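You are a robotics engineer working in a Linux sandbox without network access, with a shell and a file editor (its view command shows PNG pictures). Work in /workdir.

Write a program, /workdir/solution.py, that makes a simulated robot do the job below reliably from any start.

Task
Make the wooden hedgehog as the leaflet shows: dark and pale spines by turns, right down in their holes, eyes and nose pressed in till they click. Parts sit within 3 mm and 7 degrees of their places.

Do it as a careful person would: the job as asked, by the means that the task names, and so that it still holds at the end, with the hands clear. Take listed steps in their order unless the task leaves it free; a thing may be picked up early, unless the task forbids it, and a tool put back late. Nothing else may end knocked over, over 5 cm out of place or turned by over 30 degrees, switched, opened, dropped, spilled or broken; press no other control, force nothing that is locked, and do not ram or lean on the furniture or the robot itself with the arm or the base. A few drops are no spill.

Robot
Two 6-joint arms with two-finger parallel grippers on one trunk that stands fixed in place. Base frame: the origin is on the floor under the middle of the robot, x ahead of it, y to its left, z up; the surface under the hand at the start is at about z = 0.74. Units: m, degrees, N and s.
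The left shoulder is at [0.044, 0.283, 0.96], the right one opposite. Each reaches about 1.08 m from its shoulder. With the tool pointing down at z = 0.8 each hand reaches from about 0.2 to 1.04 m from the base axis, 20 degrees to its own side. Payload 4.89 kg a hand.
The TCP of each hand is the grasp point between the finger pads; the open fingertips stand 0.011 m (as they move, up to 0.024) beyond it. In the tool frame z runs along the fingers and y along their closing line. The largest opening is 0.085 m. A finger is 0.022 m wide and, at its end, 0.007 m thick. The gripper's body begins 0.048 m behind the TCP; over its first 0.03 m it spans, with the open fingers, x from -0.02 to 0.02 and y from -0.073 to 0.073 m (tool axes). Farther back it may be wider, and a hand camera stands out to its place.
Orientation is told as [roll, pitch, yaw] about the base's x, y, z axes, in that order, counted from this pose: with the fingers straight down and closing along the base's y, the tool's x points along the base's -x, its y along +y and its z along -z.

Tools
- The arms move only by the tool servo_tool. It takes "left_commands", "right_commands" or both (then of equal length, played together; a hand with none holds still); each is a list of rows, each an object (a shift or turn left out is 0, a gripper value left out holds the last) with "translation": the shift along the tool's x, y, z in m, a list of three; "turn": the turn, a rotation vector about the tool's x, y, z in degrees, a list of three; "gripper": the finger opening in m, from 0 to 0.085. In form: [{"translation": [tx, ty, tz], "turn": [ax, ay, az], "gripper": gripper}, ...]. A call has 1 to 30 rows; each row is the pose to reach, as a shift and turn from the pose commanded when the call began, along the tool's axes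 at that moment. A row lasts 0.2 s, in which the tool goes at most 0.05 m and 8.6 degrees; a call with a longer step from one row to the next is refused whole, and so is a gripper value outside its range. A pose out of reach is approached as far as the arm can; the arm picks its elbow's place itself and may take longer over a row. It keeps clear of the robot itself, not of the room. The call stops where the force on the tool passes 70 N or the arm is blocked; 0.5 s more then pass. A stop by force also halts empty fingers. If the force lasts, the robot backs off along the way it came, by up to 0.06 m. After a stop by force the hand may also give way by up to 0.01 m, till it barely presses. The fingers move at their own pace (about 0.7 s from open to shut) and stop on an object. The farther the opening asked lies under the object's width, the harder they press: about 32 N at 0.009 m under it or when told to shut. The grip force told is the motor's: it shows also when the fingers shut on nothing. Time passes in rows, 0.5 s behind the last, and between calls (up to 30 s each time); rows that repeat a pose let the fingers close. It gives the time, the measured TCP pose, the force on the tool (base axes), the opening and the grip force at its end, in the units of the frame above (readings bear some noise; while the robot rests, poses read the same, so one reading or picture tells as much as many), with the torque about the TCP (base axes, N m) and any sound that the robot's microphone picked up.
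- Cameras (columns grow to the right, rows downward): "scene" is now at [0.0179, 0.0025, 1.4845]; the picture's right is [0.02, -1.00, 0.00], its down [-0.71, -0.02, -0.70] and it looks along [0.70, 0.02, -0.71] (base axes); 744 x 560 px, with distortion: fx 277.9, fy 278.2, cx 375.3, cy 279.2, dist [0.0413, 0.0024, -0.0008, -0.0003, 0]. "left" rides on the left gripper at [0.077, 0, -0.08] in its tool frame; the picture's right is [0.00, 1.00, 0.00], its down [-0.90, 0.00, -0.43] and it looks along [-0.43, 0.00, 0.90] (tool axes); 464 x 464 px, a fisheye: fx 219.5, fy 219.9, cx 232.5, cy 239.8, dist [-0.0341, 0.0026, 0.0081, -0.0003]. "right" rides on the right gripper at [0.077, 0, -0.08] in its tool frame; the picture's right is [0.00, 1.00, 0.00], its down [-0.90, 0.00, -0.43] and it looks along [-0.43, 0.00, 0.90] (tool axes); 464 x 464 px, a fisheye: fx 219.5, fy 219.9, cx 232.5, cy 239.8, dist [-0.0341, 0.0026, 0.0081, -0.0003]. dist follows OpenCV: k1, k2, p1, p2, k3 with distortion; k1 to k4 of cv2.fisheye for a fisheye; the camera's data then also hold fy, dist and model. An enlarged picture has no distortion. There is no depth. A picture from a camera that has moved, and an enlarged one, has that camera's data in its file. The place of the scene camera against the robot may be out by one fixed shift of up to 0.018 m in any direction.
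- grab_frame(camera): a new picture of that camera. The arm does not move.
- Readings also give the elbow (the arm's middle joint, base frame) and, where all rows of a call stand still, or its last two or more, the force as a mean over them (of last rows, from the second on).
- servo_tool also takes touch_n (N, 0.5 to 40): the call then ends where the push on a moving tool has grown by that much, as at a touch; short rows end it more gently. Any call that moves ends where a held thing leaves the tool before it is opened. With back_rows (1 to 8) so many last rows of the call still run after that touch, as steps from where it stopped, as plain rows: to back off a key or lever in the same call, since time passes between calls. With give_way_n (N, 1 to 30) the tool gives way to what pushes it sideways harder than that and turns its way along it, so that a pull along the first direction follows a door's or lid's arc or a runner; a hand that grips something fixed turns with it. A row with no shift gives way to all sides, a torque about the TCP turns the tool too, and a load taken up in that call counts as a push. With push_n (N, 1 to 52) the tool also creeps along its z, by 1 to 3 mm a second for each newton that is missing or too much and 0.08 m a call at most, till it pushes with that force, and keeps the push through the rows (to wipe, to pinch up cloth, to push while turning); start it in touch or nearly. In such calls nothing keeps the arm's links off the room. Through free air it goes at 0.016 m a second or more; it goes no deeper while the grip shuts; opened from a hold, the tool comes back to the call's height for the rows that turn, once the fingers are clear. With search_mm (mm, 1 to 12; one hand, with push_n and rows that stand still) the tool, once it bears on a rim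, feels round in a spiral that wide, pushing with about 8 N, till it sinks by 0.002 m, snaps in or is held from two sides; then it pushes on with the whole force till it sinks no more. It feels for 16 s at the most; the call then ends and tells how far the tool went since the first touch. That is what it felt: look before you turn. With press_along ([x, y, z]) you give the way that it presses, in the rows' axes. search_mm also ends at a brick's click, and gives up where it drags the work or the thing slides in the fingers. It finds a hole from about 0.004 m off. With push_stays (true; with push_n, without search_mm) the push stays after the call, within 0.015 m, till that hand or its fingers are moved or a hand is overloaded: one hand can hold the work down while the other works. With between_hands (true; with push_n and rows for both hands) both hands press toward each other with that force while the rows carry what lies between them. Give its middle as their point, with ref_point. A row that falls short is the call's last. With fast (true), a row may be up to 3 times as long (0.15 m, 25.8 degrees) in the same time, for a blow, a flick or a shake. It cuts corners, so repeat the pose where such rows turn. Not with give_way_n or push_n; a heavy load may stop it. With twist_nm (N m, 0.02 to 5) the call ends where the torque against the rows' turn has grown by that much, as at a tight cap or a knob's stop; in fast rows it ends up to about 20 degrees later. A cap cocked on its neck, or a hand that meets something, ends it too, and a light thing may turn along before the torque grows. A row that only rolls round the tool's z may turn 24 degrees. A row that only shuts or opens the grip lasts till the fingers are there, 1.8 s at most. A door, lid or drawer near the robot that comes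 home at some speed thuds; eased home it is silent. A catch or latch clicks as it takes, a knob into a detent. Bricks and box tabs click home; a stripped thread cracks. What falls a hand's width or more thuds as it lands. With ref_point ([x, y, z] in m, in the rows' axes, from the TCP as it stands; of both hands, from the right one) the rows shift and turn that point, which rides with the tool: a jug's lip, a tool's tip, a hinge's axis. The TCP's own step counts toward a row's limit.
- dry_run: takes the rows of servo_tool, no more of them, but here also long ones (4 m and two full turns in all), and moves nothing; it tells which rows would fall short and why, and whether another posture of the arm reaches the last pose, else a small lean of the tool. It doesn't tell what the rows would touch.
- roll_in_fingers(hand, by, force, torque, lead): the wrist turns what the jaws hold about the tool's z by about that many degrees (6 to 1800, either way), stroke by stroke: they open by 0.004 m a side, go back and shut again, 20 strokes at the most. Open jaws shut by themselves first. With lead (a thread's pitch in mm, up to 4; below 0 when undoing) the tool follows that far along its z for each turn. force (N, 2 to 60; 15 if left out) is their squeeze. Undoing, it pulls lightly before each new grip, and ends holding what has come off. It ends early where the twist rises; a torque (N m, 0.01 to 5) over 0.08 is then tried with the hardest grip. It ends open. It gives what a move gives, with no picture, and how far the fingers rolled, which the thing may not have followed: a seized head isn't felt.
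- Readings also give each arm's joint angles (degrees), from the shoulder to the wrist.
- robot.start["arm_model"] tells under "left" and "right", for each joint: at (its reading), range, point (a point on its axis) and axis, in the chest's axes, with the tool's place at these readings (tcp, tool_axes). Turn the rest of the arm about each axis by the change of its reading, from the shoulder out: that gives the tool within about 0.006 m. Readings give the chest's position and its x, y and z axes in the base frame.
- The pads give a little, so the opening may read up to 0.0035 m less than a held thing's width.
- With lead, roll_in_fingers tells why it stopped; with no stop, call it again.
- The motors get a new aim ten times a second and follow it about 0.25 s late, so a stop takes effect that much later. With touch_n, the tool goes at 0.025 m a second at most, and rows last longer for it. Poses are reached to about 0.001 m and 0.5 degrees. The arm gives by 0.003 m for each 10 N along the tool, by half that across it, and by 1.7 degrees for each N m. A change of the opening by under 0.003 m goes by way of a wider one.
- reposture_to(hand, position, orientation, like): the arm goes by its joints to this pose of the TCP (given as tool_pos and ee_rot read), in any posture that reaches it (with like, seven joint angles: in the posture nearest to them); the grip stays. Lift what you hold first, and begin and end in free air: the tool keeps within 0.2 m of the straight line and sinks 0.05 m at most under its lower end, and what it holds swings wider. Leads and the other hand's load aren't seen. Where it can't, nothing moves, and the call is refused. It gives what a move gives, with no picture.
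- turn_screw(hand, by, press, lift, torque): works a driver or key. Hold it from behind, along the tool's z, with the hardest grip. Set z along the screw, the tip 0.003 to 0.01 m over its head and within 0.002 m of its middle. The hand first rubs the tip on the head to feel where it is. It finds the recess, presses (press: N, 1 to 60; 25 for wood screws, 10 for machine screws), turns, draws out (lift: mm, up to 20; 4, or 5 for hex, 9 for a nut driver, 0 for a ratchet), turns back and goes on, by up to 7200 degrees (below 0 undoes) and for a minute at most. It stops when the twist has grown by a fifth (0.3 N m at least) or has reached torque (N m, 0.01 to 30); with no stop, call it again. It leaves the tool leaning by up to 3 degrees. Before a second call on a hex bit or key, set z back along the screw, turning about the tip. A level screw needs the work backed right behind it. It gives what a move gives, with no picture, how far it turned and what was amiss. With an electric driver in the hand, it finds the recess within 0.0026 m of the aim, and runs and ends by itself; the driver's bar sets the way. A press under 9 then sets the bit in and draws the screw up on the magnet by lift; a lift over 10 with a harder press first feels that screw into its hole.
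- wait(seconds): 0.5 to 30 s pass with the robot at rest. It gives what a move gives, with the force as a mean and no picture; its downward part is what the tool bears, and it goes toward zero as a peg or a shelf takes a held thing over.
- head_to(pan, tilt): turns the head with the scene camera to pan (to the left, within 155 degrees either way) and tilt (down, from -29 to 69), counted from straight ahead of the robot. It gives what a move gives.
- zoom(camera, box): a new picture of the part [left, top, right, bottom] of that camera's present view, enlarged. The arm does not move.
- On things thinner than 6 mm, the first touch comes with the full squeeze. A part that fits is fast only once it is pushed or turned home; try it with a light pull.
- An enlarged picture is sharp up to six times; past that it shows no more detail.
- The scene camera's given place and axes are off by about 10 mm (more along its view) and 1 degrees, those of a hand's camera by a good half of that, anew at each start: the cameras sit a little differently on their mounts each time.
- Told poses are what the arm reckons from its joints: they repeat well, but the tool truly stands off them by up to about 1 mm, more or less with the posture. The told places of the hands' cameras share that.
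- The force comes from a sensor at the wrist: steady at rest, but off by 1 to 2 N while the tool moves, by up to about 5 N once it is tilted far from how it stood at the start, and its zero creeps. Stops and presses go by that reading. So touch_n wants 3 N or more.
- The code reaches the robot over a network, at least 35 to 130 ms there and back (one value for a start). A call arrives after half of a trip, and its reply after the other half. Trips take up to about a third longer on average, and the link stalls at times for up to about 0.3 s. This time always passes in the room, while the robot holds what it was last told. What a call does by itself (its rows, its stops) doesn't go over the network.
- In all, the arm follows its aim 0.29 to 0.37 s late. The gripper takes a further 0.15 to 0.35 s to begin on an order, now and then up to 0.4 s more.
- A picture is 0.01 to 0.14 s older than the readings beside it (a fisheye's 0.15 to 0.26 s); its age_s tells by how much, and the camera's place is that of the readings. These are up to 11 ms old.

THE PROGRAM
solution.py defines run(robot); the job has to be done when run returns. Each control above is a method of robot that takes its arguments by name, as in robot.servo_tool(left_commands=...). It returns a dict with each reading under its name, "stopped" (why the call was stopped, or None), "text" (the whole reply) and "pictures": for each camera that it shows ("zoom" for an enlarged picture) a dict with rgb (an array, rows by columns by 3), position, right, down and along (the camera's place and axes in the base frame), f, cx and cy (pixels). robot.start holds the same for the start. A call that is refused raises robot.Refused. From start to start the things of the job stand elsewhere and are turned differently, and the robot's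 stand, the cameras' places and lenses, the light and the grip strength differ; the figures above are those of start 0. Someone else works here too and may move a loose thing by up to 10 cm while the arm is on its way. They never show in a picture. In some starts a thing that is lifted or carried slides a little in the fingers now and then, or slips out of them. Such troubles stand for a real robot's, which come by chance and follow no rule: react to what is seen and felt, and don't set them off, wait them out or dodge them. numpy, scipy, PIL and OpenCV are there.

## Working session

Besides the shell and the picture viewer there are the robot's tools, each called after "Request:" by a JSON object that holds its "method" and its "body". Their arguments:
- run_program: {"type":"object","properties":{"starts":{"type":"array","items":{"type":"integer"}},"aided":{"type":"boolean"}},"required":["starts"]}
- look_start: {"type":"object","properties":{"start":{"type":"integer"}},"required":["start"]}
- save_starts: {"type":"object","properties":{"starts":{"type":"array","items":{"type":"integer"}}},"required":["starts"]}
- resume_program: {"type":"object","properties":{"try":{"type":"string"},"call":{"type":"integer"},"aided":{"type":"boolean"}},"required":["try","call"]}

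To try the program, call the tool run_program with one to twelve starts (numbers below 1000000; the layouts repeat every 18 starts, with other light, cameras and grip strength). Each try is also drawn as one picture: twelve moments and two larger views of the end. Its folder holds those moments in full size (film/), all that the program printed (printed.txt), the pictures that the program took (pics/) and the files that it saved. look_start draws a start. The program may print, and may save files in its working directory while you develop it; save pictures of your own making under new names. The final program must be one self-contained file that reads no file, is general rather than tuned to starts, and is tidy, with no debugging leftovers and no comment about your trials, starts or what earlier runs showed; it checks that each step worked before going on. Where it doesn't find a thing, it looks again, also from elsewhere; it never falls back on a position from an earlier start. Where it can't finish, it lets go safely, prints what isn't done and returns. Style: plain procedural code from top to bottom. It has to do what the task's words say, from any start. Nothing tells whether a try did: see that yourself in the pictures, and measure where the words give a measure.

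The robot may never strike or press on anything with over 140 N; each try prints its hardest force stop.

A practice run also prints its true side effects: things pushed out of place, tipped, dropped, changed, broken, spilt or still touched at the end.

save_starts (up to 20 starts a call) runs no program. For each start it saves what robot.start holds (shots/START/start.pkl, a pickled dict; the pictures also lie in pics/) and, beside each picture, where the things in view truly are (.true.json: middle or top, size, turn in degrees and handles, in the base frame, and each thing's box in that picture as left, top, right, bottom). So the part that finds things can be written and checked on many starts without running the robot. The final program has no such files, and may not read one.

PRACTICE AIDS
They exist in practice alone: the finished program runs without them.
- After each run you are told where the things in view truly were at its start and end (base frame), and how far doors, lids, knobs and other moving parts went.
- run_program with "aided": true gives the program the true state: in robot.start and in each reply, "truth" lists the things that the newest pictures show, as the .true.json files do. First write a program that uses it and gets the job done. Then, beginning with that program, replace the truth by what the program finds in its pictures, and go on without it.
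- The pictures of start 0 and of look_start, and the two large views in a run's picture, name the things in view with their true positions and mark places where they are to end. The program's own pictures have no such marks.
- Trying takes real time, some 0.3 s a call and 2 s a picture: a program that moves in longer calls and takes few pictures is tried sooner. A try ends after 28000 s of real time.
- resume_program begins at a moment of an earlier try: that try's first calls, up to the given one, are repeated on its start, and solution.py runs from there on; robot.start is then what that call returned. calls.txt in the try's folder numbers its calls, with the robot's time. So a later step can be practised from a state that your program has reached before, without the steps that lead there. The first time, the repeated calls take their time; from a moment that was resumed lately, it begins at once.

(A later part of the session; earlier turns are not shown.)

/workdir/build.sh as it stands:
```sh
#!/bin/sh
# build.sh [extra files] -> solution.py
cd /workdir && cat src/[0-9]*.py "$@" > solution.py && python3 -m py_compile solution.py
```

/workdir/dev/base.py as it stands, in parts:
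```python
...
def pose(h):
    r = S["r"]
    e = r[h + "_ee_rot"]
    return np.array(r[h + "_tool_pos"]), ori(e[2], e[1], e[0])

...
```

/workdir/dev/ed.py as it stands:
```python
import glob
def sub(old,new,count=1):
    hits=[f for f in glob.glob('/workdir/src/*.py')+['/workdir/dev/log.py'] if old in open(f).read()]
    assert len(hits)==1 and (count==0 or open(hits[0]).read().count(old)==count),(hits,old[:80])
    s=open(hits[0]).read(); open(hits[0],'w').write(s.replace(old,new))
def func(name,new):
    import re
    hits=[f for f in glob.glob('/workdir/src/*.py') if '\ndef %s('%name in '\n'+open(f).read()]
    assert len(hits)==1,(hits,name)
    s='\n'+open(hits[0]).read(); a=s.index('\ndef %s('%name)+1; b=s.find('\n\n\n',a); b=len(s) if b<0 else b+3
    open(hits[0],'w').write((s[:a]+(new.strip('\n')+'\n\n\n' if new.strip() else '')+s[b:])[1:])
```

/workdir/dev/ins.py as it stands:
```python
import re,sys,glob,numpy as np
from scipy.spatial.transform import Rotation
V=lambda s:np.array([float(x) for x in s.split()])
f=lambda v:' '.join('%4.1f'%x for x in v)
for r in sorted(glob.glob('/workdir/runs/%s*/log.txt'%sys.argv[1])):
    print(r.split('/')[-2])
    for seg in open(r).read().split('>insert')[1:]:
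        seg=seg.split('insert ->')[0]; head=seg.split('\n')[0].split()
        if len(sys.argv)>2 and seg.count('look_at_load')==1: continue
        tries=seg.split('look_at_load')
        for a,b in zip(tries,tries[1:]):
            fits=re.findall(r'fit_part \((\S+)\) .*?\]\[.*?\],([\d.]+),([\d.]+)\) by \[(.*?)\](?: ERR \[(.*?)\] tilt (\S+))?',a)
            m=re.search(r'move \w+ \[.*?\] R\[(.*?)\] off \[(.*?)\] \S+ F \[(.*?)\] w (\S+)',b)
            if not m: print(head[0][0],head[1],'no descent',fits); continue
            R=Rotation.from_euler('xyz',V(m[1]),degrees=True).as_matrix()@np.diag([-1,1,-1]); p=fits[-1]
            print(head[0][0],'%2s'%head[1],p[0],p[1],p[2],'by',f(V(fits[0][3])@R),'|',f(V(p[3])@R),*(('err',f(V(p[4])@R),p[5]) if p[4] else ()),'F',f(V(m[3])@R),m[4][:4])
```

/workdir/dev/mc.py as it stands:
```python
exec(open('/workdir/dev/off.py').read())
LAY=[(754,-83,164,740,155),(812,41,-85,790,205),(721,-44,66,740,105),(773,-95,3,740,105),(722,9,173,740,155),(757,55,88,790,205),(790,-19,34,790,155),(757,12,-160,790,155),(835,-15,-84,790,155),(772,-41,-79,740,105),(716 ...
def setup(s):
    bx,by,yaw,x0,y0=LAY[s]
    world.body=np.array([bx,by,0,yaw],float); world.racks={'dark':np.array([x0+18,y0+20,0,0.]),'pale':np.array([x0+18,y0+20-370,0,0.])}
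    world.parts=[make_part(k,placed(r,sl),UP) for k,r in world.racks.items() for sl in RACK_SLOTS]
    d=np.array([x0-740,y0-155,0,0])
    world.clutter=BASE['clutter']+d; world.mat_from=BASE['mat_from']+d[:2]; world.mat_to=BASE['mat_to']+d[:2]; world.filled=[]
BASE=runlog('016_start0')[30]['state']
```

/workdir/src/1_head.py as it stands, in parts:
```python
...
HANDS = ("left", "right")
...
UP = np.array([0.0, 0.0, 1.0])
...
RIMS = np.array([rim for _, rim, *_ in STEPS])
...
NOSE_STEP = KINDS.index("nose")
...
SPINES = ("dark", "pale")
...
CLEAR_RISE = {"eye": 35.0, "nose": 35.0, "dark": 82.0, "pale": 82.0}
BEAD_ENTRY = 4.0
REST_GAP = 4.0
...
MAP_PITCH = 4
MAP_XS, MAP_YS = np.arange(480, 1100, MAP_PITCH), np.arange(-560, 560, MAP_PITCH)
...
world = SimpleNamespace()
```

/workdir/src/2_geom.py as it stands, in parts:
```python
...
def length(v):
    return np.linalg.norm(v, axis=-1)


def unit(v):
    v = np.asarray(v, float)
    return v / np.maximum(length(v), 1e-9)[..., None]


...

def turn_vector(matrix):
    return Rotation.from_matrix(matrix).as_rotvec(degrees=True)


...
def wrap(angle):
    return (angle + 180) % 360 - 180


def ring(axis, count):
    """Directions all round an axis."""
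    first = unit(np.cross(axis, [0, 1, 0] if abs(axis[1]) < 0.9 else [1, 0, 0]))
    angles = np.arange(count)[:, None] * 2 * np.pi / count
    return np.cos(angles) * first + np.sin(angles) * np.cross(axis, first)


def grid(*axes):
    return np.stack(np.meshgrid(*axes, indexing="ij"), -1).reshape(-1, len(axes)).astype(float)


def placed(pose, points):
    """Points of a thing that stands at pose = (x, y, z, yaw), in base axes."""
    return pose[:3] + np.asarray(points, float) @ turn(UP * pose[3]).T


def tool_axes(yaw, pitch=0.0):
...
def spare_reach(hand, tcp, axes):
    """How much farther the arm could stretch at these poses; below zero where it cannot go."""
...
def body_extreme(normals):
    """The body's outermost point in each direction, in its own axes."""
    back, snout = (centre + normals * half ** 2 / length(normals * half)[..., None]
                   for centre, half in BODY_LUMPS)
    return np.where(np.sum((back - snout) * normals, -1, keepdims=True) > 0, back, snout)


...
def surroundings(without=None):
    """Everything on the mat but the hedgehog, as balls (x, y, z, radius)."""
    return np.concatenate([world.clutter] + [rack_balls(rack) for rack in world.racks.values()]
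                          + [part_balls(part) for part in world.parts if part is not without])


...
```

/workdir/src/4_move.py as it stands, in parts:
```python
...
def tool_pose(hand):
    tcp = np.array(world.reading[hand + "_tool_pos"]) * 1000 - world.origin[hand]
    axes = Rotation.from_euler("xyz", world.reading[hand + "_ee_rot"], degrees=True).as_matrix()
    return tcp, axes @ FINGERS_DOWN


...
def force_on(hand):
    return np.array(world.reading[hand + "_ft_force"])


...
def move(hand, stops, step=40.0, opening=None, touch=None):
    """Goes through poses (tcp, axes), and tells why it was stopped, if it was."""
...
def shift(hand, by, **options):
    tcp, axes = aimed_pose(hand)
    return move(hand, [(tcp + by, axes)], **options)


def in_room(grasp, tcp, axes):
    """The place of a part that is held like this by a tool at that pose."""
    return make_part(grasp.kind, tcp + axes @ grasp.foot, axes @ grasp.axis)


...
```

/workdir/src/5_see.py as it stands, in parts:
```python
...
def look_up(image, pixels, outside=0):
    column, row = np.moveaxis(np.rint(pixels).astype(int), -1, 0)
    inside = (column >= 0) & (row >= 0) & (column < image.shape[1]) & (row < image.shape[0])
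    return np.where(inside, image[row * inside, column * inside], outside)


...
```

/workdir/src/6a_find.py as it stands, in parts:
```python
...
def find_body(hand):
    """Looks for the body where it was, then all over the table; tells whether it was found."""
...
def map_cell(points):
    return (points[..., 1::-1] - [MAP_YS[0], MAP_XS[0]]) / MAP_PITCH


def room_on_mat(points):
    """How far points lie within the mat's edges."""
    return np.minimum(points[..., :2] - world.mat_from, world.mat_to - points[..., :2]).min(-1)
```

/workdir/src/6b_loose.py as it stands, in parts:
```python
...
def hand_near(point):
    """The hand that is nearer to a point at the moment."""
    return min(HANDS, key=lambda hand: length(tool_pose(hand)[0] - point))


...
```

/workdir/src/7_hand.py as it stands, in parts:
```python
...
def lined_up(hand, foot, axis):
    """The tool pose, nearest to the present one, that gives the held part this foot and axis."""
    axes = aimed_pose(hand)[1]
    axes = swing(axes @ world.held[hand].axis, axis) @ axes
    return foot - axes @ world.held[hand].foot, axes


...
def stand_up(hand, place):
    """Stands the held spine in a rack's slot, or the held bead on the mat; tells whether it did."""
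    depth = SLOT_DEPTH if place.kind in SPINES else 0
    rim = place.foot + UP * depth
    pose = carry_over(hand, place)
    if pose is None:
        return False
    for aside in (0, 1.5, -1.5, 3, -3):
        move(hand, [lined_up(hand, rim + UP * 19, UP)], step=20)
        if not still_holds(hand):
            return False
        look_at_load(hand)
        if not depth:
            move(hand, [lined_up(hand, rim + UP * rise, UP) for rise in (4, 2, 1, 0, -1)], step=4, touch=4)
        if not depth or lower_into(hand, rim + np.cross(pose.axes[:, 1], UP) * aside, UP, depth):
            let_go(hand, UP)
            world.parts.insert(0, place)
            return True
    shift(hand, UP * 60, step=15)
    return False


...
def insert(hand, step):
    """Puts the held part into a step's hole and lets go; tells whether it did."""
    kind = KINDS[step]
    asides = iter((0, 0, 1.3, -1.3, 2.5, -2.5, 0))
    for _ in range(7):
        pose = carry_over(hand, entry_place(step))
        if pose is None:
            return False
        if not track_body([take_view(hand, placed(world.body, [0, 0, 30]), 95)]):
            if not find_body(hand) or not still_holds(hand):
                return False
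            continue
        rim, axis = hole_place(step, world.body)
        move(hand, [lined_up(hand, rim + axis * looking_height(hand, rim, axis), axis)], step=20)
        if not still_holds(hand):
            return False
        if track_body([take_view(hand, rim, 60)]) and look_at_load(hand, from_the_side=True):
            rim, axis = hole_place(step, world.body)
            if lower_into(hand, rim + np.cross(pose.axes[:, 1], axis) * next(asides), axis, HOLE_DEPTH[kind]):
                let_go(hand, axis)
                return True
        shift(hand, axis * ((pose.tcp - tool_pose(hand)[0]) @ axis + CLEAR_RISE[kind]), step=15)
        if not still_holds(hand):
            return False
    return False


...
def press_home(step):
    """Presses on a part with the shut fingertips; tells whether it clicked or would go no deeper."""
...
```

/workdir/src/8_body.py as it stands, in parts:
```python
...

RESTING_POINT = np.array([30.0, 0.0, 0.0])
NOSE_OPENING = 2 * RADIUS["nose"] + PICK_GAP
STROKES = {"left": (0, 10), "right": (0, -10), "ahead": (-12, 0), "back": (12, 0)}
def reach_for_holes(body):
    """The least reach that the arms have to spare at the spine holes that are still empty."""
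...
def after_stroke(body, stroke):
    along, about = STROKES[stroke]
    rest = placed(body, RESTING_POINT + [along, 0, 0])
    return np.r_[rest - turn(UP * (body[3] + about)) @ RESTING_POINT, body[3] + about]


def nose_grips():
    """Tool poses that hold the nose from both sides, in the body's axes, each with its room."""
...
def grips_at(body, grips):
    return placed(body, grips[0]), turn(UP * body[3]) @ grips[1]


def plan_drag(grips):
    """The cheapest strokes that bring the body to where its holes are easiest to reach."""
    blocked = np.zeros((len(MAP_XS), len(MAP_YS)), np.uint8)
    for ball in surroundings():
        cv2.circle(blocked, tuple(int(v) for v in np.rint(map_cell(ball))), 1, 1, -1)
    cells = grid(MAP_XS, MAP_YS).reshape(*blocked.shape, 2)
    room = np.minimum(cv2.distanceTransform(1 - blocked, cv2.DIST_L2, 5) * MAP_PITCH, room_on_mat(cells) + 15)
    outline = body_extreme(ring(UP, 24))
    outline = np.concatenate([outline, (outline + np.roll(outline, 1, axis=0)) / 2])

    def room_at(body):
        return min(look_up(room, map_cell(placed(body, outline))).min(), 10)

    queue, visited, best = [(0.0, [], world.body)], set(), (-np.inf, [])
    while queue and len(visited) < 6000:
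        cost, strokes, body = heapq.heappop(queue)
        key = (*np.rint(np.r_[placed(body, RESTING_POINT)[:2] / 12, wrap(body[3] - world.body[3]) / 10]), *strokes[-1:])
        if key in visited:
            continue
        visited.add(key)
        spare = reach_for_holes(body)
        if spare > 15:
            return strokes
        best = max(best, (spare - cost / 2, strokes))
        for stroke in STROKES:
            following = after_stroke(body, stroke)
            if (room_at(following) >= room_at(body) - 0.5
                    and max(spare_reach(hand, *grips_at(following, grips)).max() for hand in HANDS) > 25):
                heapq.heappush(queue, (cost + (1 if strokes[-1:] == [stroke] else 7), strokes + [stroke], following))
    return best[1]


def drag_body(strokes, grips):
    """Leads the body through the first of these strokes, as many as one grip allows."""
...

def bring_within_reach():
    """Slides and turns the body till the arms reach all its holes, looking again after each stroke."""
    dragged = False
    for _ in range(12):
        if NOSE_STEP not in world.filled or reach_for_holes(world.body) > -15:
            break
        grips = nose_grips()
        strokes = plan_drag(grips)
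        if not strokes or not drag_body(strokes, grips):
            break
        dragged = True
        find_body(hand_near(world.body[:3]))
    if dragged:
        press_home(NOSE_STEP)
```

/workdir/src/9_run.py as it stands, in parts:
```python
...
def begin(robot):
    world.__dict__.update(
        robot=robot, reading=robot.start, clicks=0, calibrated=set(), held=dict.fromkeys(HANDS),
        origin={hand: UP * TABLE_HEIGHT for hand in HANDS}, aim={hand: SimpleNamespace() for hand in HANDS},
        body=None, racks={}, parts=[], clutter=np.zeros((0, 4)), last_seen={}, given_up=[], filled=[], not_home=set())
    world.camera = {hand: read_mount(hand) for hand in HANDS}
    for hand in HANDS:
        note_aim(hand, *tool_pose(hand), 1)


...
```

```bash
cd /workdir && cat > /tmp/e.py <<'EOF'
exec(open('/workdir/dev/ed.py').read())
func('plan_drag','''
def plan_drag(grips):
    """The cheapest strokes that bring the body to where its holes are easiest to reach."""
    blocked = np.zeros((len(MAP_XS), len(MAP_YS)), np.uint8)
    for ball in surroundings():
        cv2.circle(blocked, tuple(int(v) for v in np.rint(map_cell(ball))), 1, 1, -1)
    cells = grid(MAP_XS, MAP_YS).reshape(*blocked.shape, 2)
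    free = np.minimum(cv2.distanceTransform(1 - blocked, cv2.DIST_L2, 5) * MAP_PITCH, room_on_mat(cells) + 15)
    outline = body_extreme(ring(UP, 24))
    outline = np.concatenate([outline, (outline + np.roll(outline, 1, axis=0)) / 2, [RESTING_POINT]])
    queue, visited, best = [(0.0, [], 0.0, world.body)], set(), (-np.inf, [])
    while queue and len(visited) < 9000:
        cost, strokes, room_before, body = heapq.heappop(queue)
        points = placed(body, outline)
        key = (*np.rint(np.r_[points[-1, :2] / 12, wrap(body[3] - world.body[3]) / 10]), *strokes[-1:])
        room = min(look_up(free, map_cell(points)).min(), 10)
        if key in visited or room < room_before - 0.5:
            continue
        visited.add(key)
        if strokes and not any(spare_reach(hand, *grips_at(body, grips)).max() > 25 for hand in HANDS):
            continue
        merit = min(reach_for_holes(body), AMPLE_REACH) + min(room_on_mat(points).min() - 10, 0)
        if merit >= AMPLE_REACH:
            return strokes
        best = max(best, (merit - cost / 2, strokes))
        for stroke in STROKES:
            effort = 1 if strokes[-1:] == [stroke] else 7
            heapq.heappush(queue, (cost + effort, strokes + [stroke], room, after_stroke(body, stroke)))
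    return best[1]
''')
sub('''RESTING_POINT = np.array([30.0, 0.0, 0.0])
''','''SCANT_REACH, AMPLE_REACH = -15.0, 15.0  # a leaning grasp makes up for a little that is lacking
RESTING_POINT = np.array([30.0, 0.0, 0.0])
''')
sub('reach_for_holes(world.body) > -15','reach_for_holes(world.body) > SCANT_REACH')
func('placed','''
def placed(pose, points):
    """Points of a thing that stands at pose = (x, y, z, yaw), in base axes."""
    return pose[:3] + np.asarray(points, float) @ spin(pose[3]).T
''')
sub('''def turn_vector(matrix):''','''def spin(yaw):
    cos, sin = np.cos(np.radians(yaw)), np.sin(np.radians(yaw))
    return np.array([[cos, -sin, 0], [sin, cos, 0], [0, 0, 1]])


def turn_vector(matrix):''')
EOF
python3 /tmp/e.py && grep -n "turn(UP \*" src/*.py | cut -c1-160; sed -i -E 's/turn\(UP \* \(body\[3\] \+ about\)\)/spin(body[3] + about)/; s/turn\(UP \* ([a-z]+(\[3\])?)\)/spin(\1)/g' src/*.py; grep -n "turn(UP \*\|spin(" src/*.py | cut -c1-160
cat > /tmp/d.py <<'EOF'
exec(open('/workdir/dev/mc.py').read())
from itertools import groupby
for s in range(18):
    setup(s); world.filled=[0,1,2]
    r0=reach_for_holes(world.body)
    if r0>SCANT_REACH: print(s,'ok %.0f'%r0); continue
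    t=time.time(); g=nose_grips(); st=plan_drag(g); b=world.body
    for x in st: b=after_stroke(b,x)
    print(s,'%.0f'%r0,[(k,len(list(v))) for k,v in groupby(st)],b,'reach %.0f edge %.0f'%(reach_for_holes(b),room_on_mat(placed(b,body_extreme(ring(UP,24)))).min()),'%.1fs'%(time.time()-t))
EOF
python3 /tmp/d.py
```

```text
src/2_geom.py:55:    return turn(UP * yaw) @ turn([0, pitch, 0]) @ FINGERS_DOWN
src/2_geom.py:83:    return placed(body, RIMS[step]), unit(HOLE_SLOPES[step]) @ turn(UP * body[3]).T
src/3_plan.py:27:    axis = turn(UP * twist) @ turn([0, lean, 0]) @ -UP
src/6b_loose.py:125:    within = [(abs((point - rack[:3]) @ turn(UP * rack[3]))[:2] < RACK_HALF).all() for rack in world.racks.values()]
src/8_body.py:27:    return np.r_[rest - turn(UP * (body[3] + about)) @ RESTING_POINT, body[3] + about]
src/8_body.py:43:    return placed(body, grips[0]), turn(UP * body[3]) @ grips[1]
src/2_geom.py:16:def spin(yaw):
src/2_geom.py:51:    return pose[:3] + np.asarray(points, float) @ spin(pose[3]).T
src/2_geom.py:55:    return spin(yaw) @ turn([0, pitch, 0]) @ FINGERS_DOWN
src/2_geom.py:83:    return placed(body, RIMS[step]), unit(HOLE_SLOPES[step]) @ spin(body[3]).T
src/3_plan.py:27:    axis = spin(twist) @ turn([0, lean, 0]) @ -UP
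src/6b_loose.py:125:    within = [(abs((point - rack[:3]) @ spin(rack[3]))[:2] < RACK_HALF).all() for rack in world.racks.values()]
src/8_body.py:27:    return np.r_[rest - spin(body[3] + about) @ RESTING_POINT, body[3] + about]
src/8_body.py:43:    return placed(body, grips[0]), spin(body[3]) @ grips[1]
0 -69 [('right', 1), ('back', 5), ('right', 1)] [695.51 -66.06   0.   144.  ] reach 16 edge 17 0.2s
1 -120 [('ahead', 4), ('right', 7), ('back', 9), ('left', 3)] [ 729.76   37.86    0.   -125.  ] reach 6 edge 10 6.4s
2 -111 [('left', 9), ('back', 4)] [716.76  -9.27   0.   156.  ] reach 18 edge 34 0.4s
3 -172 [('ahead', 7), ('right', 22), ('back', 5)] [ 695.11  -79.77    0.   -217.  ] reach 9 edge 17 6.4s
4 ok 1
5 -172 [('ahead', 4), ('left', 11), ('back', 4), ('left', 4)] [726.62  47.62   0.   238.  ] reach 9 edge 8 6.4s
6 -174 [('left', 11), ('back', 2), ('left', 2), ('back', 7)] [743.55  26.77   0.   164.  ] reach 3 edge 9 6.3s
7 -45 [('back', 1), ('right', 5)] [ 743.51  -17.36    0.   -210.  ] reach 3 edge 13 6.3s
8 -169 [('left', 3), ('ahead', 5), ('right', 14), ('back', 8)] [ 738.83   19.67    0.   -194.  ] reach 3 edge 4 6.4s
9 -132 [('right', 6), ('back', 4), ('right', 8), ('back', 6)] [ 708.86  -75.51    0.   -219.  ] reach -3 edge 32 6.3s
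10 -62 [('right', 11), ('back', 4)] [ 695.2   -41.54    0.   -210.  ] reach 23 edge 14 0.6s
11 -119 [('right', 17), ('back', 5)] [ 720.63   -0.66    0.   -202.  ] reach 17 edge 38 2.2s
12 -162 [('ahead', 2), ('left', 16), ('back', 5)] [720.86  18.88   0.   166.  ] reach 17 edge 36 3.3s
13 -189 [('left', 5), ('ahead', 3), ('right', 15), ('back', 8)] [ 746.22  -69.53    0.   -211.  ] reach -31 edge 16 6.3s
14 ok -6
15 -173 [('left', 2), ('ahead', 8), ('left', 10)] [726.15 -19.68   0.   146.  ] reach 17 edge 47 1.5s
16 -230 [('left', 1), ('ahead', 6), ('left', 15), ('back', 4)] [736.09  46.81   0.   173.  ] reach 11 edge 1 6.3s
17 -130 [('right', 8), ('back', 9), ('left', 2)] [ 738.47  -18.3     0.   -216.  ] reach 3 edge 10 6.3s
```

```bash
cd /workdir && ls runs | tr '\n' ' '; echo; grep -l -i -E "leaves|left the|slip|thud" runs/*/log.txt runs/*/printed.txt 2>/dev/null; grep -i -E "leaves|left the|slip|thud" runs/*/log.txt | cut -c1-260; sed -n 1,200p /tmp/r1.py
```

```text
002_start0 003_start12 004_start12 005_start12 006_start11 006_start12 007_start11 007_start12 007_start29 007_start30 008_start12 008_start29 009_start10 009_start17 009_start8 009_start9 010_start10 010_start5 010_start6 011_start12 011_start4 012_start4 013_start4 014_start4 015_start12 015_start13 015_start6 015_start8 016_start0 016_start14 016_start17 016_start7 017_start14 018_start12 018_start13 018_start4 018_start6 019_start10 019_start4 
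runs/011_start4/log.txt
runs/016_start0/log.txt
runs/016_start14/log.txt
runs/016_start17/log.txt
runs/016_start7/log.txt
runs/006_start11/printed.txt
runs/006_start12/printed.txt
runs/011_start4/log.txt: 362    move right [783.9 -176.5 161.2] R[-0.2 -0.2 20.0] off [133.9 -193.9 -8.6] 31.25 F [-0.2 -0.2 -0.2] w 0.00 stopped in row 3 (right hand): the held thing left the tool; 
runs/016_start0/log.txt: 247  move left [699.8 -25.7 165.3] R[0.4 -12.6 -16.7] off [17.1 35.9 -3.9] 2.60 F [0.7 0.2 -0.7] w 0.00 the held thing left the tool 
runs/016_start0/log.txt: 260  move left [784.7 91.8 150.2] R[1.5 -4.0 -40.3] off [102.2 153.4 -18.6] 26.42 F [0.6 0.1 -0.8] w 0.00 the held thing left the tool 
runs/016_start0/log.txt: 286  move right [692.9 -78.6 187.3] R[-4.0 -12.5 0.8] off [10.4 -17.0 19.2] 6.71 F [0.6 0.1 -0.7] w 0.00 the held thing left the tool 
runs/016_start0/log.txt: 300  move right [682.4 -62.0 174.0] R[-2.4 -15.3 -5.9] off [-0.2 -0.4 4.6] 0.31 F [0.7 -0.4 -0.4] w 0.00 the held thing left the tool 
runs/016_start0/log.txt: 315  move right [710.8 -92.7 173.7] R[-3.4 -11.6 1.5] off [27.8 -31.0 4.4] 12.54 F [0.3 -0.2 -0.7] w 0.00 the held thing left the tool 
runs/016_start0/log.txt: 328  move right [729.1 -99.4 188.1] R[-3.2 -9.7 3.0] off [46.8 -37.8 19.3] 10.11 F [0.6 0.0 -0.6] w 0.00 the held thing left the tool 
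runs/016_start14/log.txt: 253  move left [668.2 58.8 169.7] R[-1.4 -15.0 -42.7] off [-0.3 0.1 0.2] 0.24 F [0.8 0.6 -0.5] w 0.00 the held thing left the tool 
runs/016_start14/log.txt: 268  move left [669.1 57.9 170.0] R[0.1 -14.9 -48.0] off [-0.0 -0.1 0.1] 0.17 F [0.8 0.5 -0.2] w 0.00 the held thing left the tool 
runs/016_start14/log.txt: 283  move left [695.5 81.0 165.9] R[-1.2 -12.3 -43.1] off [26.4 23.0 -4.1] 5.44 F [0.5 0.6 -0.7] w 0.00 the held thing left the tool 
runs/016_start14/log.txt: 302  move right [703.5 -25.9 188.4] R[-7.0 -8.0 -7.0] off [35.0 -84.6 18.5] 25.97 F [-0.1 0.1 -0.6] w 0.00 the held thing left the tool 
runs/016_start14/log.txt: 317  move right [681.6 32.2 188.4] R[-4.6 -12.1 -26.9] off [12.8 -26.2 19.1] 5.97 F [0.4 0.2 -0.7] w 0.00 the held thing left the tool 
runs/016_start14/log.txt: 334  move right [692.1 16.3 189.0] R[-5.9 -11.1 -19.8] off [23.5 -42.4 18.5] 12.91 F [0.2 0.3 -0.5] w 0.00 the held thing left the tool 
runs/016_start14/log.txt: 348  move right [788.4 -124.1 188.7] R[-2.8 -2.1 8.2] off [119.5 -182.6 18.8] 42.75 F [0.4 0.0 -0.5] w 0.00 the held thing left the tool 
runs/016_start17/log.txt: 258  move left [747.5 -77.0 165.6] R[3.3 -12.4 8.8] off [13.5 30.6 -4.1] 5.21 F [-0.8 0.9 0.1] w 0.00 the held thing left the tool 
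runs/016_start17/log.txt: 272  move left [819.2 18.8 173.7] R[4.2 -3.8 -24.6] off [84.2 126.1 3.7] 39.42 F [0.0 0.5 -0.5] w 0.00 the held thing left the tool 
runs/016_start17/log.txt: 286  move left [838.8 80.1 161.2] R[2.2 -2.9 -11.5] off [104.1 187.5 -8.2] 27.75 F [0.2 1.1 -0.3] w 0.00 the held thing left the tool 
runs/016_start17/log.txt: 303  move right [767.2 -160.2 161.2] R[-1.5 -9.7 32.8] off [32.8 -52.7 -8.6] 10.17 F [0.9 0.0 -0.5] w 0.00 the held thing left the tool 
runs/016_start17/log.txt: 317  move right [734.2 -107.6 169.5] R[-0.2 -15.4 23.7] off [0.1 0.0 0.4] 0.38 F [1.9 -0.1 -0.5] w 0.00 the held thing left the tool 
runs/016_start17/log.txt: 331  move right [735.5 -107.1 169.2] R[0.0 -15.0 24.0] off [0.4 0.1 0.2] 0.08 F [1.5 -0.8 -0.5] w 0.00 the held thing left the tool 
runs/016_start17/log.txt: 345  move right [761.9 -131.2 164.1] R[0.2 -12.5 23.0] off [27.5 -23.7 -5.3] 3.11 F [1.3 -0.1 -0.7] w 0.00 the held thing left the tool 
runs/016_start7/log.txt: 287  move left [760.3 71.2 173.5] R[3.1 -7.0 -5.3] off [71.0 83.0 3.9] 16.85 F [0.5 0.7 -0.8] w 0.00 the held thing left the tool 
runs/016_start7/log.txt: 303  move left [743.9 38.6 188.1] R[4.7 -9.2 -8.3] off [55.4 50.5 18.6] 18.52 F [0.2 0.7 -0.7] w 0.00 the held thing left the tool 
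runs/016_start7/log.txt: 317  move left [741.3 46.9 173.8] R[3.4 -9.8 1.2] off [52.3 58.7 4.1] 9.53 F [0.4 0.7 -0.9] w 0.00 the held thing left the tool 
runs/016_start7/log.txt: 335  move right [709.6 -41.0 165.6] R[-1.2 -12.9 24.5] off [20.4 -29.2 -3.9] 4.77 F [0.4 -0.7 0.9] w 0.00 the held thing left the tool 
runs/016_start7/log.txt: 349  move right [688.9 -12.5 169.5] R[0.3 -15.3 19.9] off [-0.0 -0.6 0.4] 0.32 F [-0.3 -0.3 1.1] w 0.00 the held thing left the tool 
runs/016_start7/log.txt: 364  move right [689.2 -11.9 169.8] R[-0.1 -15.3 20.4] off [-0.3 -0.2 -0.3] 0.32 F [-0.7 -0.7 0.7] w 0.00 the held thing left the tool 
runs/016_start7/log.txt: 378  move right [795.5 -104.6 173.3] R[-0.2 -6.6 20.0] off [106.7 -92.6 4.1] 8.85 F [0.1 -0.3 1.0] w 0.00 the held thing left the tool 
def run(robot):
    begin(robot)
    COUNT["eye"] = COUNT["nose"] = 0
    survey()
    for step in range(3, 15):
        if fill_hole(step): world.filled.append(step)
```

```bash
cd /workdir && python3 dev/ins.py 019_start10 x; awk '/>fill_hole 8/,/fill_hole ->/' runs/019_start10/log.txt | cut -c1-190
```

```text
019_start10
r  8 v53,v55 0.83 0.93 by  0.3 -0.1 -0.2 |  0.1 -0.0 -0.1 err -1.0 -0.6 -0.5 15/16 F  2.9 -0.3 -9.0 11.9
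r  8 v58,v60 0.83 0.92 by  0.7 -0.2  0.2 | -0.2  0.1  0.2 err -1.0 -1.0 -0.3 15/16 F  2.7  0.3 -8.8 11.9
r  8 v63,v65 0.82 0.94 by  0.2  0.0 -0.3 |  0.1  0.0 -0.1 err -0.8 -1.3  0.0 16/16 F  2.1  0.8 -10.1 11.9
r  8 v68,v70 0.85 0.92 by  0.6 -0.3  0.2 | -0.1  0.0  0.1 err -1.6 -0.8  0.2 15/16 F -0.7 -0.7 -0.5 11.9
r 14 v110,v112 0.93 0.95 by -0.1 -0.2 -0.4 | -0.2  0.0  0.5 err -2.0 -0.7  0.2 30/31 F  2.0 -1.3 -7.1 11.5
r 14 v115,v117 0.88 0.96 by  0.4  0.2  0.0 |  0.1 -0.0  0.1 err -1.8 -0.6  0.7 31/32 F -0.5 -1.9 -0.2 11.5
 222  >fill_hole 8
 222   >pick_up right pale[783.8 -215.3 32.0][0.0 0.0] -> pale[684.0 -35.7 65.8][-15.8 1.4] gpale[-5.0 0.0 21.5][0.0 0.0] R[0.0 0.0 35.0] m35.2
 227    fit_part (v50) (pale[783.3 -214.9 32.0][0.3 0.3],0.25,0.94) by [-0.7 0.3 0.0] ERR [1.4 0.2 0.2] tilt 0/0
 231    move right [779.3 -217.5 53.3] R[-0.1 -0.2 35.0] off [0.1 0.3 -0.2] 0.22 F [-0.1 -0.1 -0.1] w 22.40  
 232    fingers 0 -> 11.90 F [0.0 -0.1 0.4] 34.20 
 235   pick_up -> True
 235   >insert right 8
 237    fit_body (v51) -> ([717.7 -20.3 0.3 259.9],0.97) [716.0 -21.0 30.0 -100.0 0.0]
 239    fit_body (v52) -> ([717.5 -20.1 0.3 259.9],0.94) [716.0 -21.0 30.0 -100.0 0.0]
 239     fit_part (v53) (pale[675.8 -35.9 97.8][-15.0 1.1],0.89,0.97) by [-0.2 -0.3 0.2] ERR [1.1 0.3 0.7] tilt 15/16
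 239     fit_part (v53,v55) (pale[675.7 -36.0 97.9][-15.1 1.0],0.83,0.93) by [-0.1 -0.1 0.1] ERR [1.0 0.2 0.8] tilt 15/16
 239    look_at_load right -> True
 242    move right [671.0 -37.2 98.1] R[-11.9 -12.0 41.3] off [-1.3 0.1 3.8] 0.28 F [-4.6 -1.9 8.1] w 11.90  
 246    fit_body (v56) -> ([717.6 -20.0 0.3 259.9],0.96) [716.0 -20.0 30.0 -100.0 0.0]
 247    fit_body (v57) -> ([717.4 -19.9 0.3 260.0],0.93) [716.0 -20.0 30.0 -100.0 0.0]
 247     fit_part (v58) (pale[675.7 -34.6 97.0][-15.5 1.8],0.89,0.96) by [-0.3 -0.6 -0.3] ERR [0.9 -0.3 0.9] tilt 16/16
 247     fit_part (v58,v60) (pale[676.0 -34.4 96.8][-15.4 1.9],0.83,0.92) by [0.2 0.2 -0.2] ERR [1.2 -0.1 0.7] tilt 15/16
 247    look_at_load right -> True
 250    move right [670.9 -36.8 98.5] R[-12.3 -12.5 41.4] off [-0.9 0.2 3.9] 0.26 F [-4.8 -1.3 7.7] w 11.90  
 254    fit_body (v61) -> ([717.9 -20.1 0.3 259.9],0.95) [716.0 -20.0 30.0 -100.0 0.0]
 256    fit_body (v62) -> ([717.6 -20.0 0.4 259.9],0.91) [716.0 -20.0 30.0 -100.0 0.0]
 256     fit_part (v63) (pale[676.3 -34.6 97.5][-15.8 1.9],0.89,0.97) by [-0.2 -0.1 0.2] ERR [1.5 -0.3 0.4] tilt 16/16
 256     fit_part (v63,v65) (pale[676.2 -34.7 97.6][-15.8 1.8],0.82,0.94) by [-0.1 -0.0 0.1] ERR [1.4 -0.4 0.4] tilt 16/16
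 256    look_at_load right -> True
 259    move right [672.0 -35.4 99.6] R[-11.9 -13.0 41.9] off [-1.2 1.1 5.0] 0.35 F [-5.0 -0.7 9.0] w 11.90  
 262    fit_body (v66) -> ([717.9 -20.0 0.1 259.9],0.96) [716.0 -20.0 30.0 -100.0 0.0]
 264    fit_body (v67) -> ([717.7 -20.0 0.2 260.0],0.93) [716.0 -20.0 30.0 -100.0 0.0]
 264     fit_part (v68) (pale[676.2 -34.2 97.6][-15.1 2.6],0.90,0.96) by [-0.2 -0.6 -0.3] ERR [1.5 0.2 0.5] tilt 15/16
 264     fit_part (v68,v70) (pale[676.4 -34.1 97.5][-15.0 2.7],0.85,0.92) by [0.1 0.1 -0.1] ERR [1.7 0.4 0.4] tilt 15/16
 264    look_at_load right -> True
 267    move right [670.8 -38.7 94.7] R[-11.4 -14.4 42.2] off [0.0 0.2 0.6] 0.20 F [0.8 -0.1 0.8] w 11.90  
 269    move right [673.4 -38.7 85.3] R[-11.3 -14.4 42.2] off [-0.7 0.5 3.1] 0.25 F [-2.2 -0.6 6.1] w 11.90  
 270    fingers 16.51 -> 16.40 F [-0.3 -0.4 -0.3] 0.10 
 272   insert -> True
 272    fit_body (v71) -> ([717.5 -19.9 0.7 259.9],0.85) [716.0 -20.0 30.0 -100.0 0.0]
 272     fit_part (v71) (pale[683.9 -35.5 66.1][-16.2 1.3],0.44,0.95) by [-0.3 -0.1 -0.1] ERR [1.1 0.7 -0.1] tilt 16/17
 272    standing_out (v71) 8 -> -0.00
 272   is_in_hole right 8 -> True
 272  fill_hole -> True
```

View /tmp/m.png

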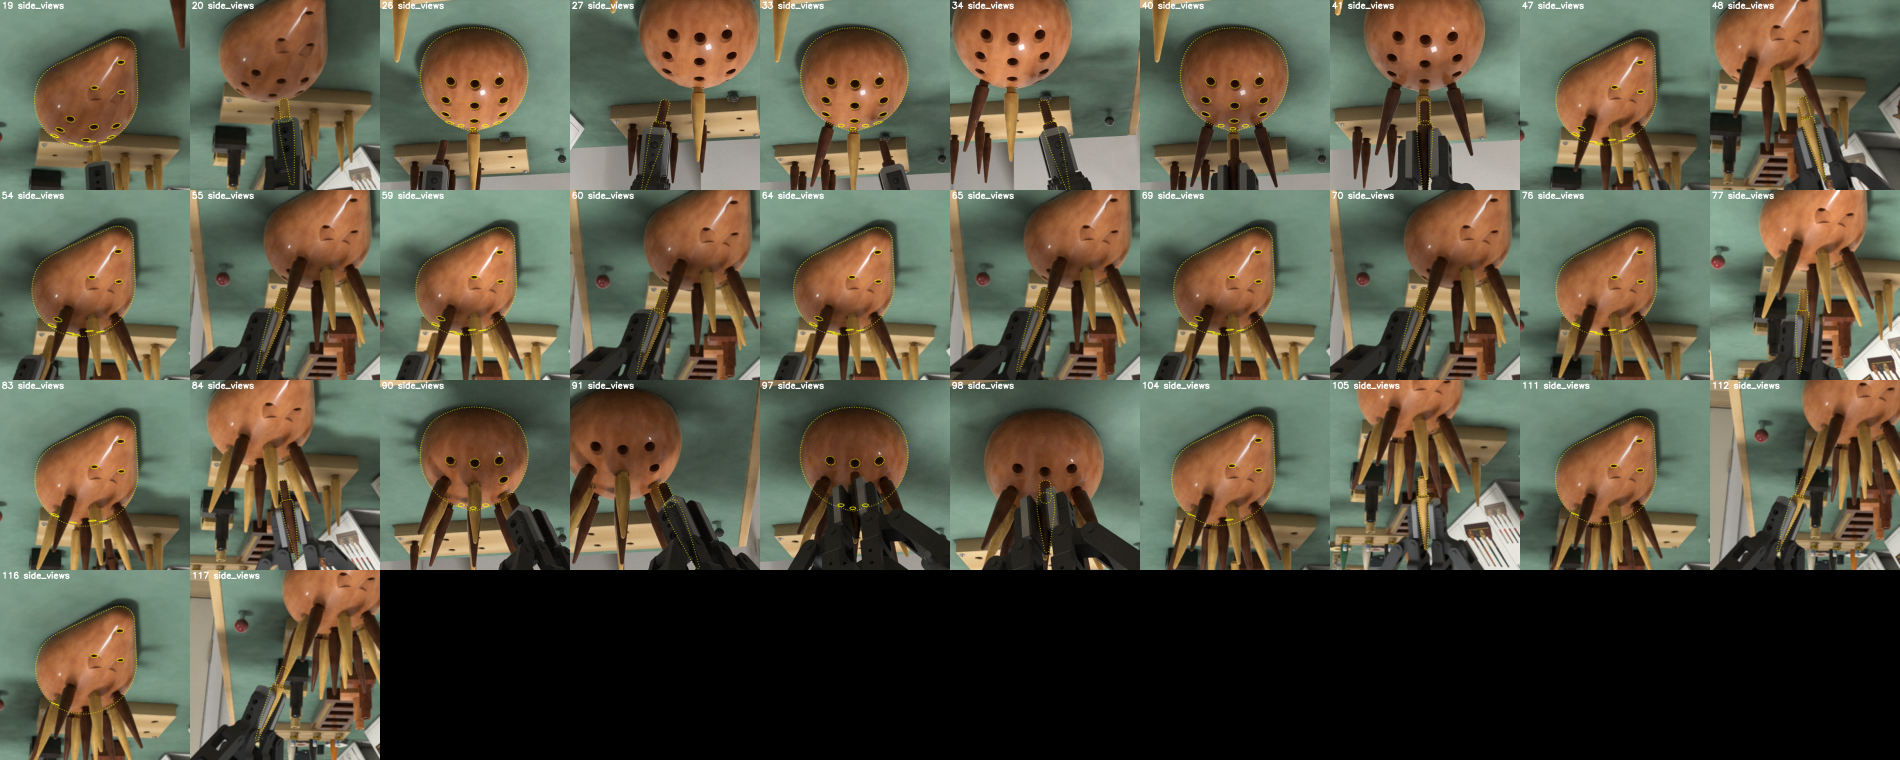

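```bash
cd /workdir && cat > /tmp/e.py <<'EOF'
exec(open('/workdir/dev/ed.py').read())
func('lower_into','''
def sink(hand, rim, axis, depths):
    """Moves the held part's foot through these depths under a rim; gives the depth that it got to."""
    move(hand, [lined_up(hand, rim - axis * depth, axis) for depth in depths], step=4, touch=14)
    return (rim - in_room(world.held[hand], *tool_pose(hand)).foot) @ axis


def enter(hand, rim, axis):
    """Begins the held part into a hole, yielding to the rim's push; gives where the hole was felt, or None."""
    free = force_on(hand)
    for height in (12, 4, 4):
        move(hand, [lined_up(hand, rim + axis * height, axis)], step=10)
        sink(hand, rim, axis, (-3, -1.5, 0, 1.5, 3, ENTRY_DEPTH))
        push = force_on(hand) - free
        if push @ axis < (3.5 if world.held[hand].kind in SPINES else 2.5):
            return rim
        shift(hand, axis * (ENTRY_DEPTH + 2), step=4)
        rim = rim + unit(push - axis * (push @ axis))
    return None


def lower_into(hand, rim, axis, depth):
    """Lowers a spine to the bottom of a hole, or a bead's stem into its mouth; tells whether it did."""
    free = force_on(hand)
    rim = enter(hand, rim, axis)
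    if rim is None or world.held[hand].kind not in SPINES:
        return rim is not None
    for beyond in (2.5, 4.5, 6.5):
        sunk = sink(hand, rim, axis, (depth + beyond - 3, depth + beyond))
        if (force_on(hand) - free) @ axis > 4:
            return sunk > depth - 2.5
    return False
''')
EOF
python3 /tmp/e.py; sed -i 's/BEAD_ENTRY/ENTRY_DEPTH/' src/*.py; grep -n "ENTRY" src/*.py
```

```text
src/1_head.py:84:ENTRY_DEPTH = 4.0
src/3_plan.py:162:        part.foot += UP * (HOLE_DEPTH[part.kind] - ENTRY_DEPTH)
src/7_hand.py:124:        sink(hand, rim, axis, (-3, -1.5, 0, 1.5, 3, ENTRY_DEPTH))
src/7_hand.py:128:        shift(hand, axis * (ENTRY_DEPTH + 2), step=4)
```

```bash
cd /workdir && cat > /tmp/e.py <<'EOF'
exec(open('/workdir/dev/ed.py').read())
func('enter','''
def enter(hand, rim, axis):
    """Begins the held part into a hole, yielding to the rim's push; gives where the hole was felt, or None."""
    free = force_on(hand)
    for first in (-12, -4.5, -4.5):
        sink(hand, rim, axis, (first, -3, -1.5, 0, 1.5, 3, ENTRY_DEPTH))
        push = force_on(hand) - free
        if push @ axis < (3.5 if world.held[hand].kind in SPINES else 2.5):
            return rim
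        move(hand, [lined_up(hand, rim + axis * 5, axis)], step=4)
        rim = rim + unit(push - axis * (push @ axis))
    return None
''')
sub('''    asides = iter((0, 0, 1.3, -1.3, 2.5, -2.5, 0))
    for _ in range(7):
''','''    for aside in (0, 0, 1.5, -1.5, 0):
''')
sub('next(asides)','aside')
sub('for aside in (0, 1.5, -1.5, 3, -3):','for aside in (0, 2, -2):')
func('bring_within_reach','''
def bring_within_reach():
    """Slides and turns the body till the arms reach all its holes, looking again after each stroke."""
    if NOSE_STEP not in world.filled or length(placed(world.body, RIMS) - world.berth).max() < 8:
        return
    dragged = False
    for _ in range(12):
        grips = nose_grips()
        strokes = reach_for_holes(world.body) < SCANT_REACH and plan_drag(grips)
        if not strokes or not drag_body(strokes, grips):
            break
        dragged = True
        find_body(hand_near(world.body[:3]))
    world.berth = placed(world.body, RIMS)
    if dragged and not press_home(NOSE_STEP):
        world.not_home.add(NOSE_STEP)
''')
sub('''body=None, racks={}''','''body=None, berth=np.zeros(3), racks={}''')
EOF
python3 /tmp/e.py; printf '\nDEV.drop = 0.25\n' > /tmp/drop.py; ./build.sh dev/log.py /tmp/drop.py
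```

```text
(no output)
```

Request:
{"method": "run_program", "body": {"starts": [12,3,16], "aided": true}}

```text
start 12: the program ran to its end; ended at 854 s after 458 calls; force stops 0; side effects: none; picture: runs/020_start12/film.png
truly, at the start (base frame, m): hedgehog body middle [0.744, 0.011, 0.77], turned 6.0 degrees; walnut spine middle [0.74, 0.195, 0.782], turned -90.0 degrees; maple spine middle [0.74, -0.175, 0.782], turned -90.0 degrees; walnut spine middle [0.74, 0.155, 0.782], turned -90.0 degrees; maple spine middle [0.74, -0.215, 0.782], turned -90.0 degrees; walnut spine middle [0.782, 0.195, 0.782], turned -90.0 degrees; maple spine middle [0.782, -0.175, 0.782], turned -90.0 degrees; walnut spine middle [0.782, 0.155, 0.782], turned -90.0 degrees; maple spine middle [0.782, -0.215, 0.782], turned -90.0 degrees; walnut spine middle [0.824, 0.195, 0.782], turned -90.0 degrees; maple spine middle [0.824, -0.175, 0.782], turned -90.0 degrees; walnut spine middle [0.824, 0.155, 0.782], turned -90.0 degrees; maple spine middle [0.824, -0.215, 0.782], turned -90.0 degrees; glass eye middle [0.601, 0.194, 0.75], turned 54.0 degrees; glass eye middle [0.646, 0.172, 0.75], turned -153.0 degrees; glass nose middle [0.716, -0.085, 0.752], turned -150.0 degrees
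truly, at the end (base frame, m): hedgehog body middle [0.741, -0.005, 0.77], turned 143.0 degrees; walnut spine middle [0.729, -0.033, 0.813], turned -29.0 degrees; maple spine middle [0.703, -0.02, 0.815], turned -111.0 degrees; walnut spine middle [0.765, 0.014, 0.813], turned -110.0 degrees; maple spine middle [0.748, -0.01, 0.819], turned -121.0 degrees; walnut spine middle [0.724, 0.008, 0.823], turned -60.0 degrees; maple spine middle [0.745, 0.035, 0.815], turned -126.0 degrees; walnut spine middle [0.683, -0.001, 0.812], turned -72.0 degrees; maple spine middle [0.7, 0.026, 0.819], turned -137.0 degrees; walnut spine middle [0.722, 0.051, 0.812], turned -128.0 degrees; maple spine middle [0.699, 0.061, 0.803], turned 1.0 degrees; walnut spine middle [0.681, 0.042, 0.807], turned -113.0 degrees; maple spine middle [0.667, 0.019, 0.802], turned -115.0 degrees; glass eye middle [0.764, -0.038, 0.777], turned -173.0 degrees; glass eye middle [0.779, -0.018, 0.777], turned 39.0 degrees; glass nose middle [0.796, -0.047, 0.769], turned -21.0 degrees
The hedgehog is built.
END filled 15 views 163 robot 854s real 983s

start 3: the program ran to its end; ended at 1802 s after 817 calls; force stops 0; side effects: wj spine5 on the floor; wj spine10 on the floor; picture: runs/020_start3/film.png
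truly, at the start (base frame, m): hedgehog body middle [0.773, -0.095, 0.77], turned 3.0 degrees; walnut spine middle [0.74, 0.145, 0.782], turned -90.0 degrees; maple spine middle [0.74, -0.225, 0.782], turned -90.0 degrees; walnut spine middle [0.74, 0.105, 0.782], turned -90.0 degrees; maple spine middle [0.74, -0.265, 0.782], turned -90.0 degrees; walnut spine middle [0.782, 0.145, 0.782], turned -90.0 degrees; maple spine middle [0.782, -0.225, 0.782], turned -90.0 degrees; walnut spine middle [0.782, 0.105, 0.782], turned -90.0 degrees; maple spine middle [0.782, -0.265, 0.782], turned -90.0 degrees; walnut spine middle [0.824, 0.145, 0.782], turned -90.0 degrees; maple spine middle [0.824, -0.225, 0.782], turned -90.0 degrees; walnut spine middle [0.824, 0.105, 0.782], turned -90.0 degrees; maple spine middle [0.824, -0.265, 0.782], turned -90.0 degrees; glass eye middle [0.65, 0.121, 0.75], turned -132.0 degrees; glass eye middle [0.694, 0.062, 0.75], turned 99.0 degrees; glass nose middle [0.661, -0.134, 0.752], turned -74.0 degrees
truly, at the end (base frame, m): hedgehog body middle [0.733, 0.022, 0.77], turned -175.0 degrees; walnut spine middle [0.743, -0.006, 0.813], turned -102.0 degrees; maple spine middle [0.715, -0.014, 0.815], turned -66.0 degrees; walnut spine middle [0.738, 0.053, 0.813], turned 112.0 degrees; maple spine middle [0.742, 0.024, 0.819], turned -99.0 degrees; walnut spine middle [0.711, 0.021, 0.823], turned -42.0 degrees; maple spine middle [0.478, 0.368, 0.006], turned 31.0 degrees; walnut spine middle [0.687, -0.014, 0.812], turned -45.0 degrees; maple spine middle [0.708, 0.055, 0.815], turned -160.0 degrees; walnut spine middle [0.681, 0.05, 0.812], turned -87.0 degrees; maple spine middle [0.662, -0.01, 0.802], turned -113.0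 degrees; walnut spine middle [0.242, -0.143, 0.006], turned -155.0 degrees; maple spine middle [0.681, 0.018, 0.819], turned -132.0 degrees; glass eye middle [0.772, 0.013, 0.777], turned 40.0 degrees; glass eye middle [0.77, 0.038, 0.777], turned -113.0 degrees; glass nose middle [0.801, 0.028, 0.769], turned 114.0 degrees
Not done: step 13 (dark) is not in its hole; step 15 (pale) is not in its hole
END filled 13 views 296 robot 1802s real 2050s

start 16: the program ran to its end; ended at 2314 s after 1213 calls; force stops 0; side effects: none; picture: runs/020_start16/film.png
truly, at the start (base frame, m): hedgehog body middle [0.791, 0.066, 0.77], turned 13.0 degrees; walnut spine middle [0.79, 0.195, 0.782], turned -90.0 degrees; maple spine middle [0.79, -0.175, 0.782], turned -90.0 degrees; walnut spine middle [0.79, 0.155, 0.782], turned -90.0 degrees; maple spine middle [0.79, -0.215, 0.782], turned -90.0 degrees; walnut spine middle [0.832, 0.195, 0.782], turned -90.0 degrees; maple spine middle [0.832, -0.175, 0.782], turned -90.0 degrees; walnut spine middle [0.832, 0.155, 0.782], turned -90.0 degrees; maple spine middle [0.832, -0.215, 0.782], turned -90.0 degrees; walnut spine middle [0.874, 0.195, 0.782], turned -90.0 degrees; maple spine middle [0.874, -0.175, 0.782], turned -90.0 degrees; walnut spine middle [0.874, 0.155, 0.782], turned -90.0 degrees; maple spine middle [0.874, -0.215, 0.782], turned -90.0 degrees; glass eye middle [0.735, 0.257, 0.75], turned -175.0 degrees; glass eye middle [0.659, 0.126, 0.75], turned -159.0 degrees; glass nose middle [0.716, -0.128, 0.752], turned -175.0 degrees
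truly, at the end (base frame, m): hedgehog body middle [0.718, 0.044, 0.77], turned -128.0 degrees; walnut spine middle [0.745, 0.032, 0.813], turned -93.0 degrees; maple spine middle [0.652, 0.003, 0.802], turned -144.0 degrees; walnut spine middle [0.699, 0.068, 0.813], turned -115.0 degrees; maple spine middle [0.723, 0.051, 0.819], turned -67.0 degrees; walnut spine middle [0.705, 0.027, 0.823], turned -5.0 degrees; maple spine middle [0.678, 0.048, 0.815], turned -96.0 degrees; walnut spine middle [0.714, -0.015, 0.812], turned -165.0 degrees; maple spine middle [0.732, 0.007, 0.815], turned -33.0 degrees; walnut spine middle [0.663, 0.025, 0.812], turned -41.0 degrees; maple spine middle [0.822, -0.072, 0.746], turned 86.0 degrees; walnut spine middle [0.671, -0.016, 0.807], turned -28.0 degrees; maple spine middle [0.687, 0.004, 0.819], turned -96.0 degrees; glass eye middle [0.751, 0.067, 0.777], turned 64.0 degrees; glass nose middle [0.76, 0.098, 0.769], turned 99.0 degrees; olive bowl middle [0.747, -0.384, 0.78], turned -98.0 degrees
Not done: step 14 (pale) is not in its hole
END filled 14 views 464 robot 2314s real 3014s
```

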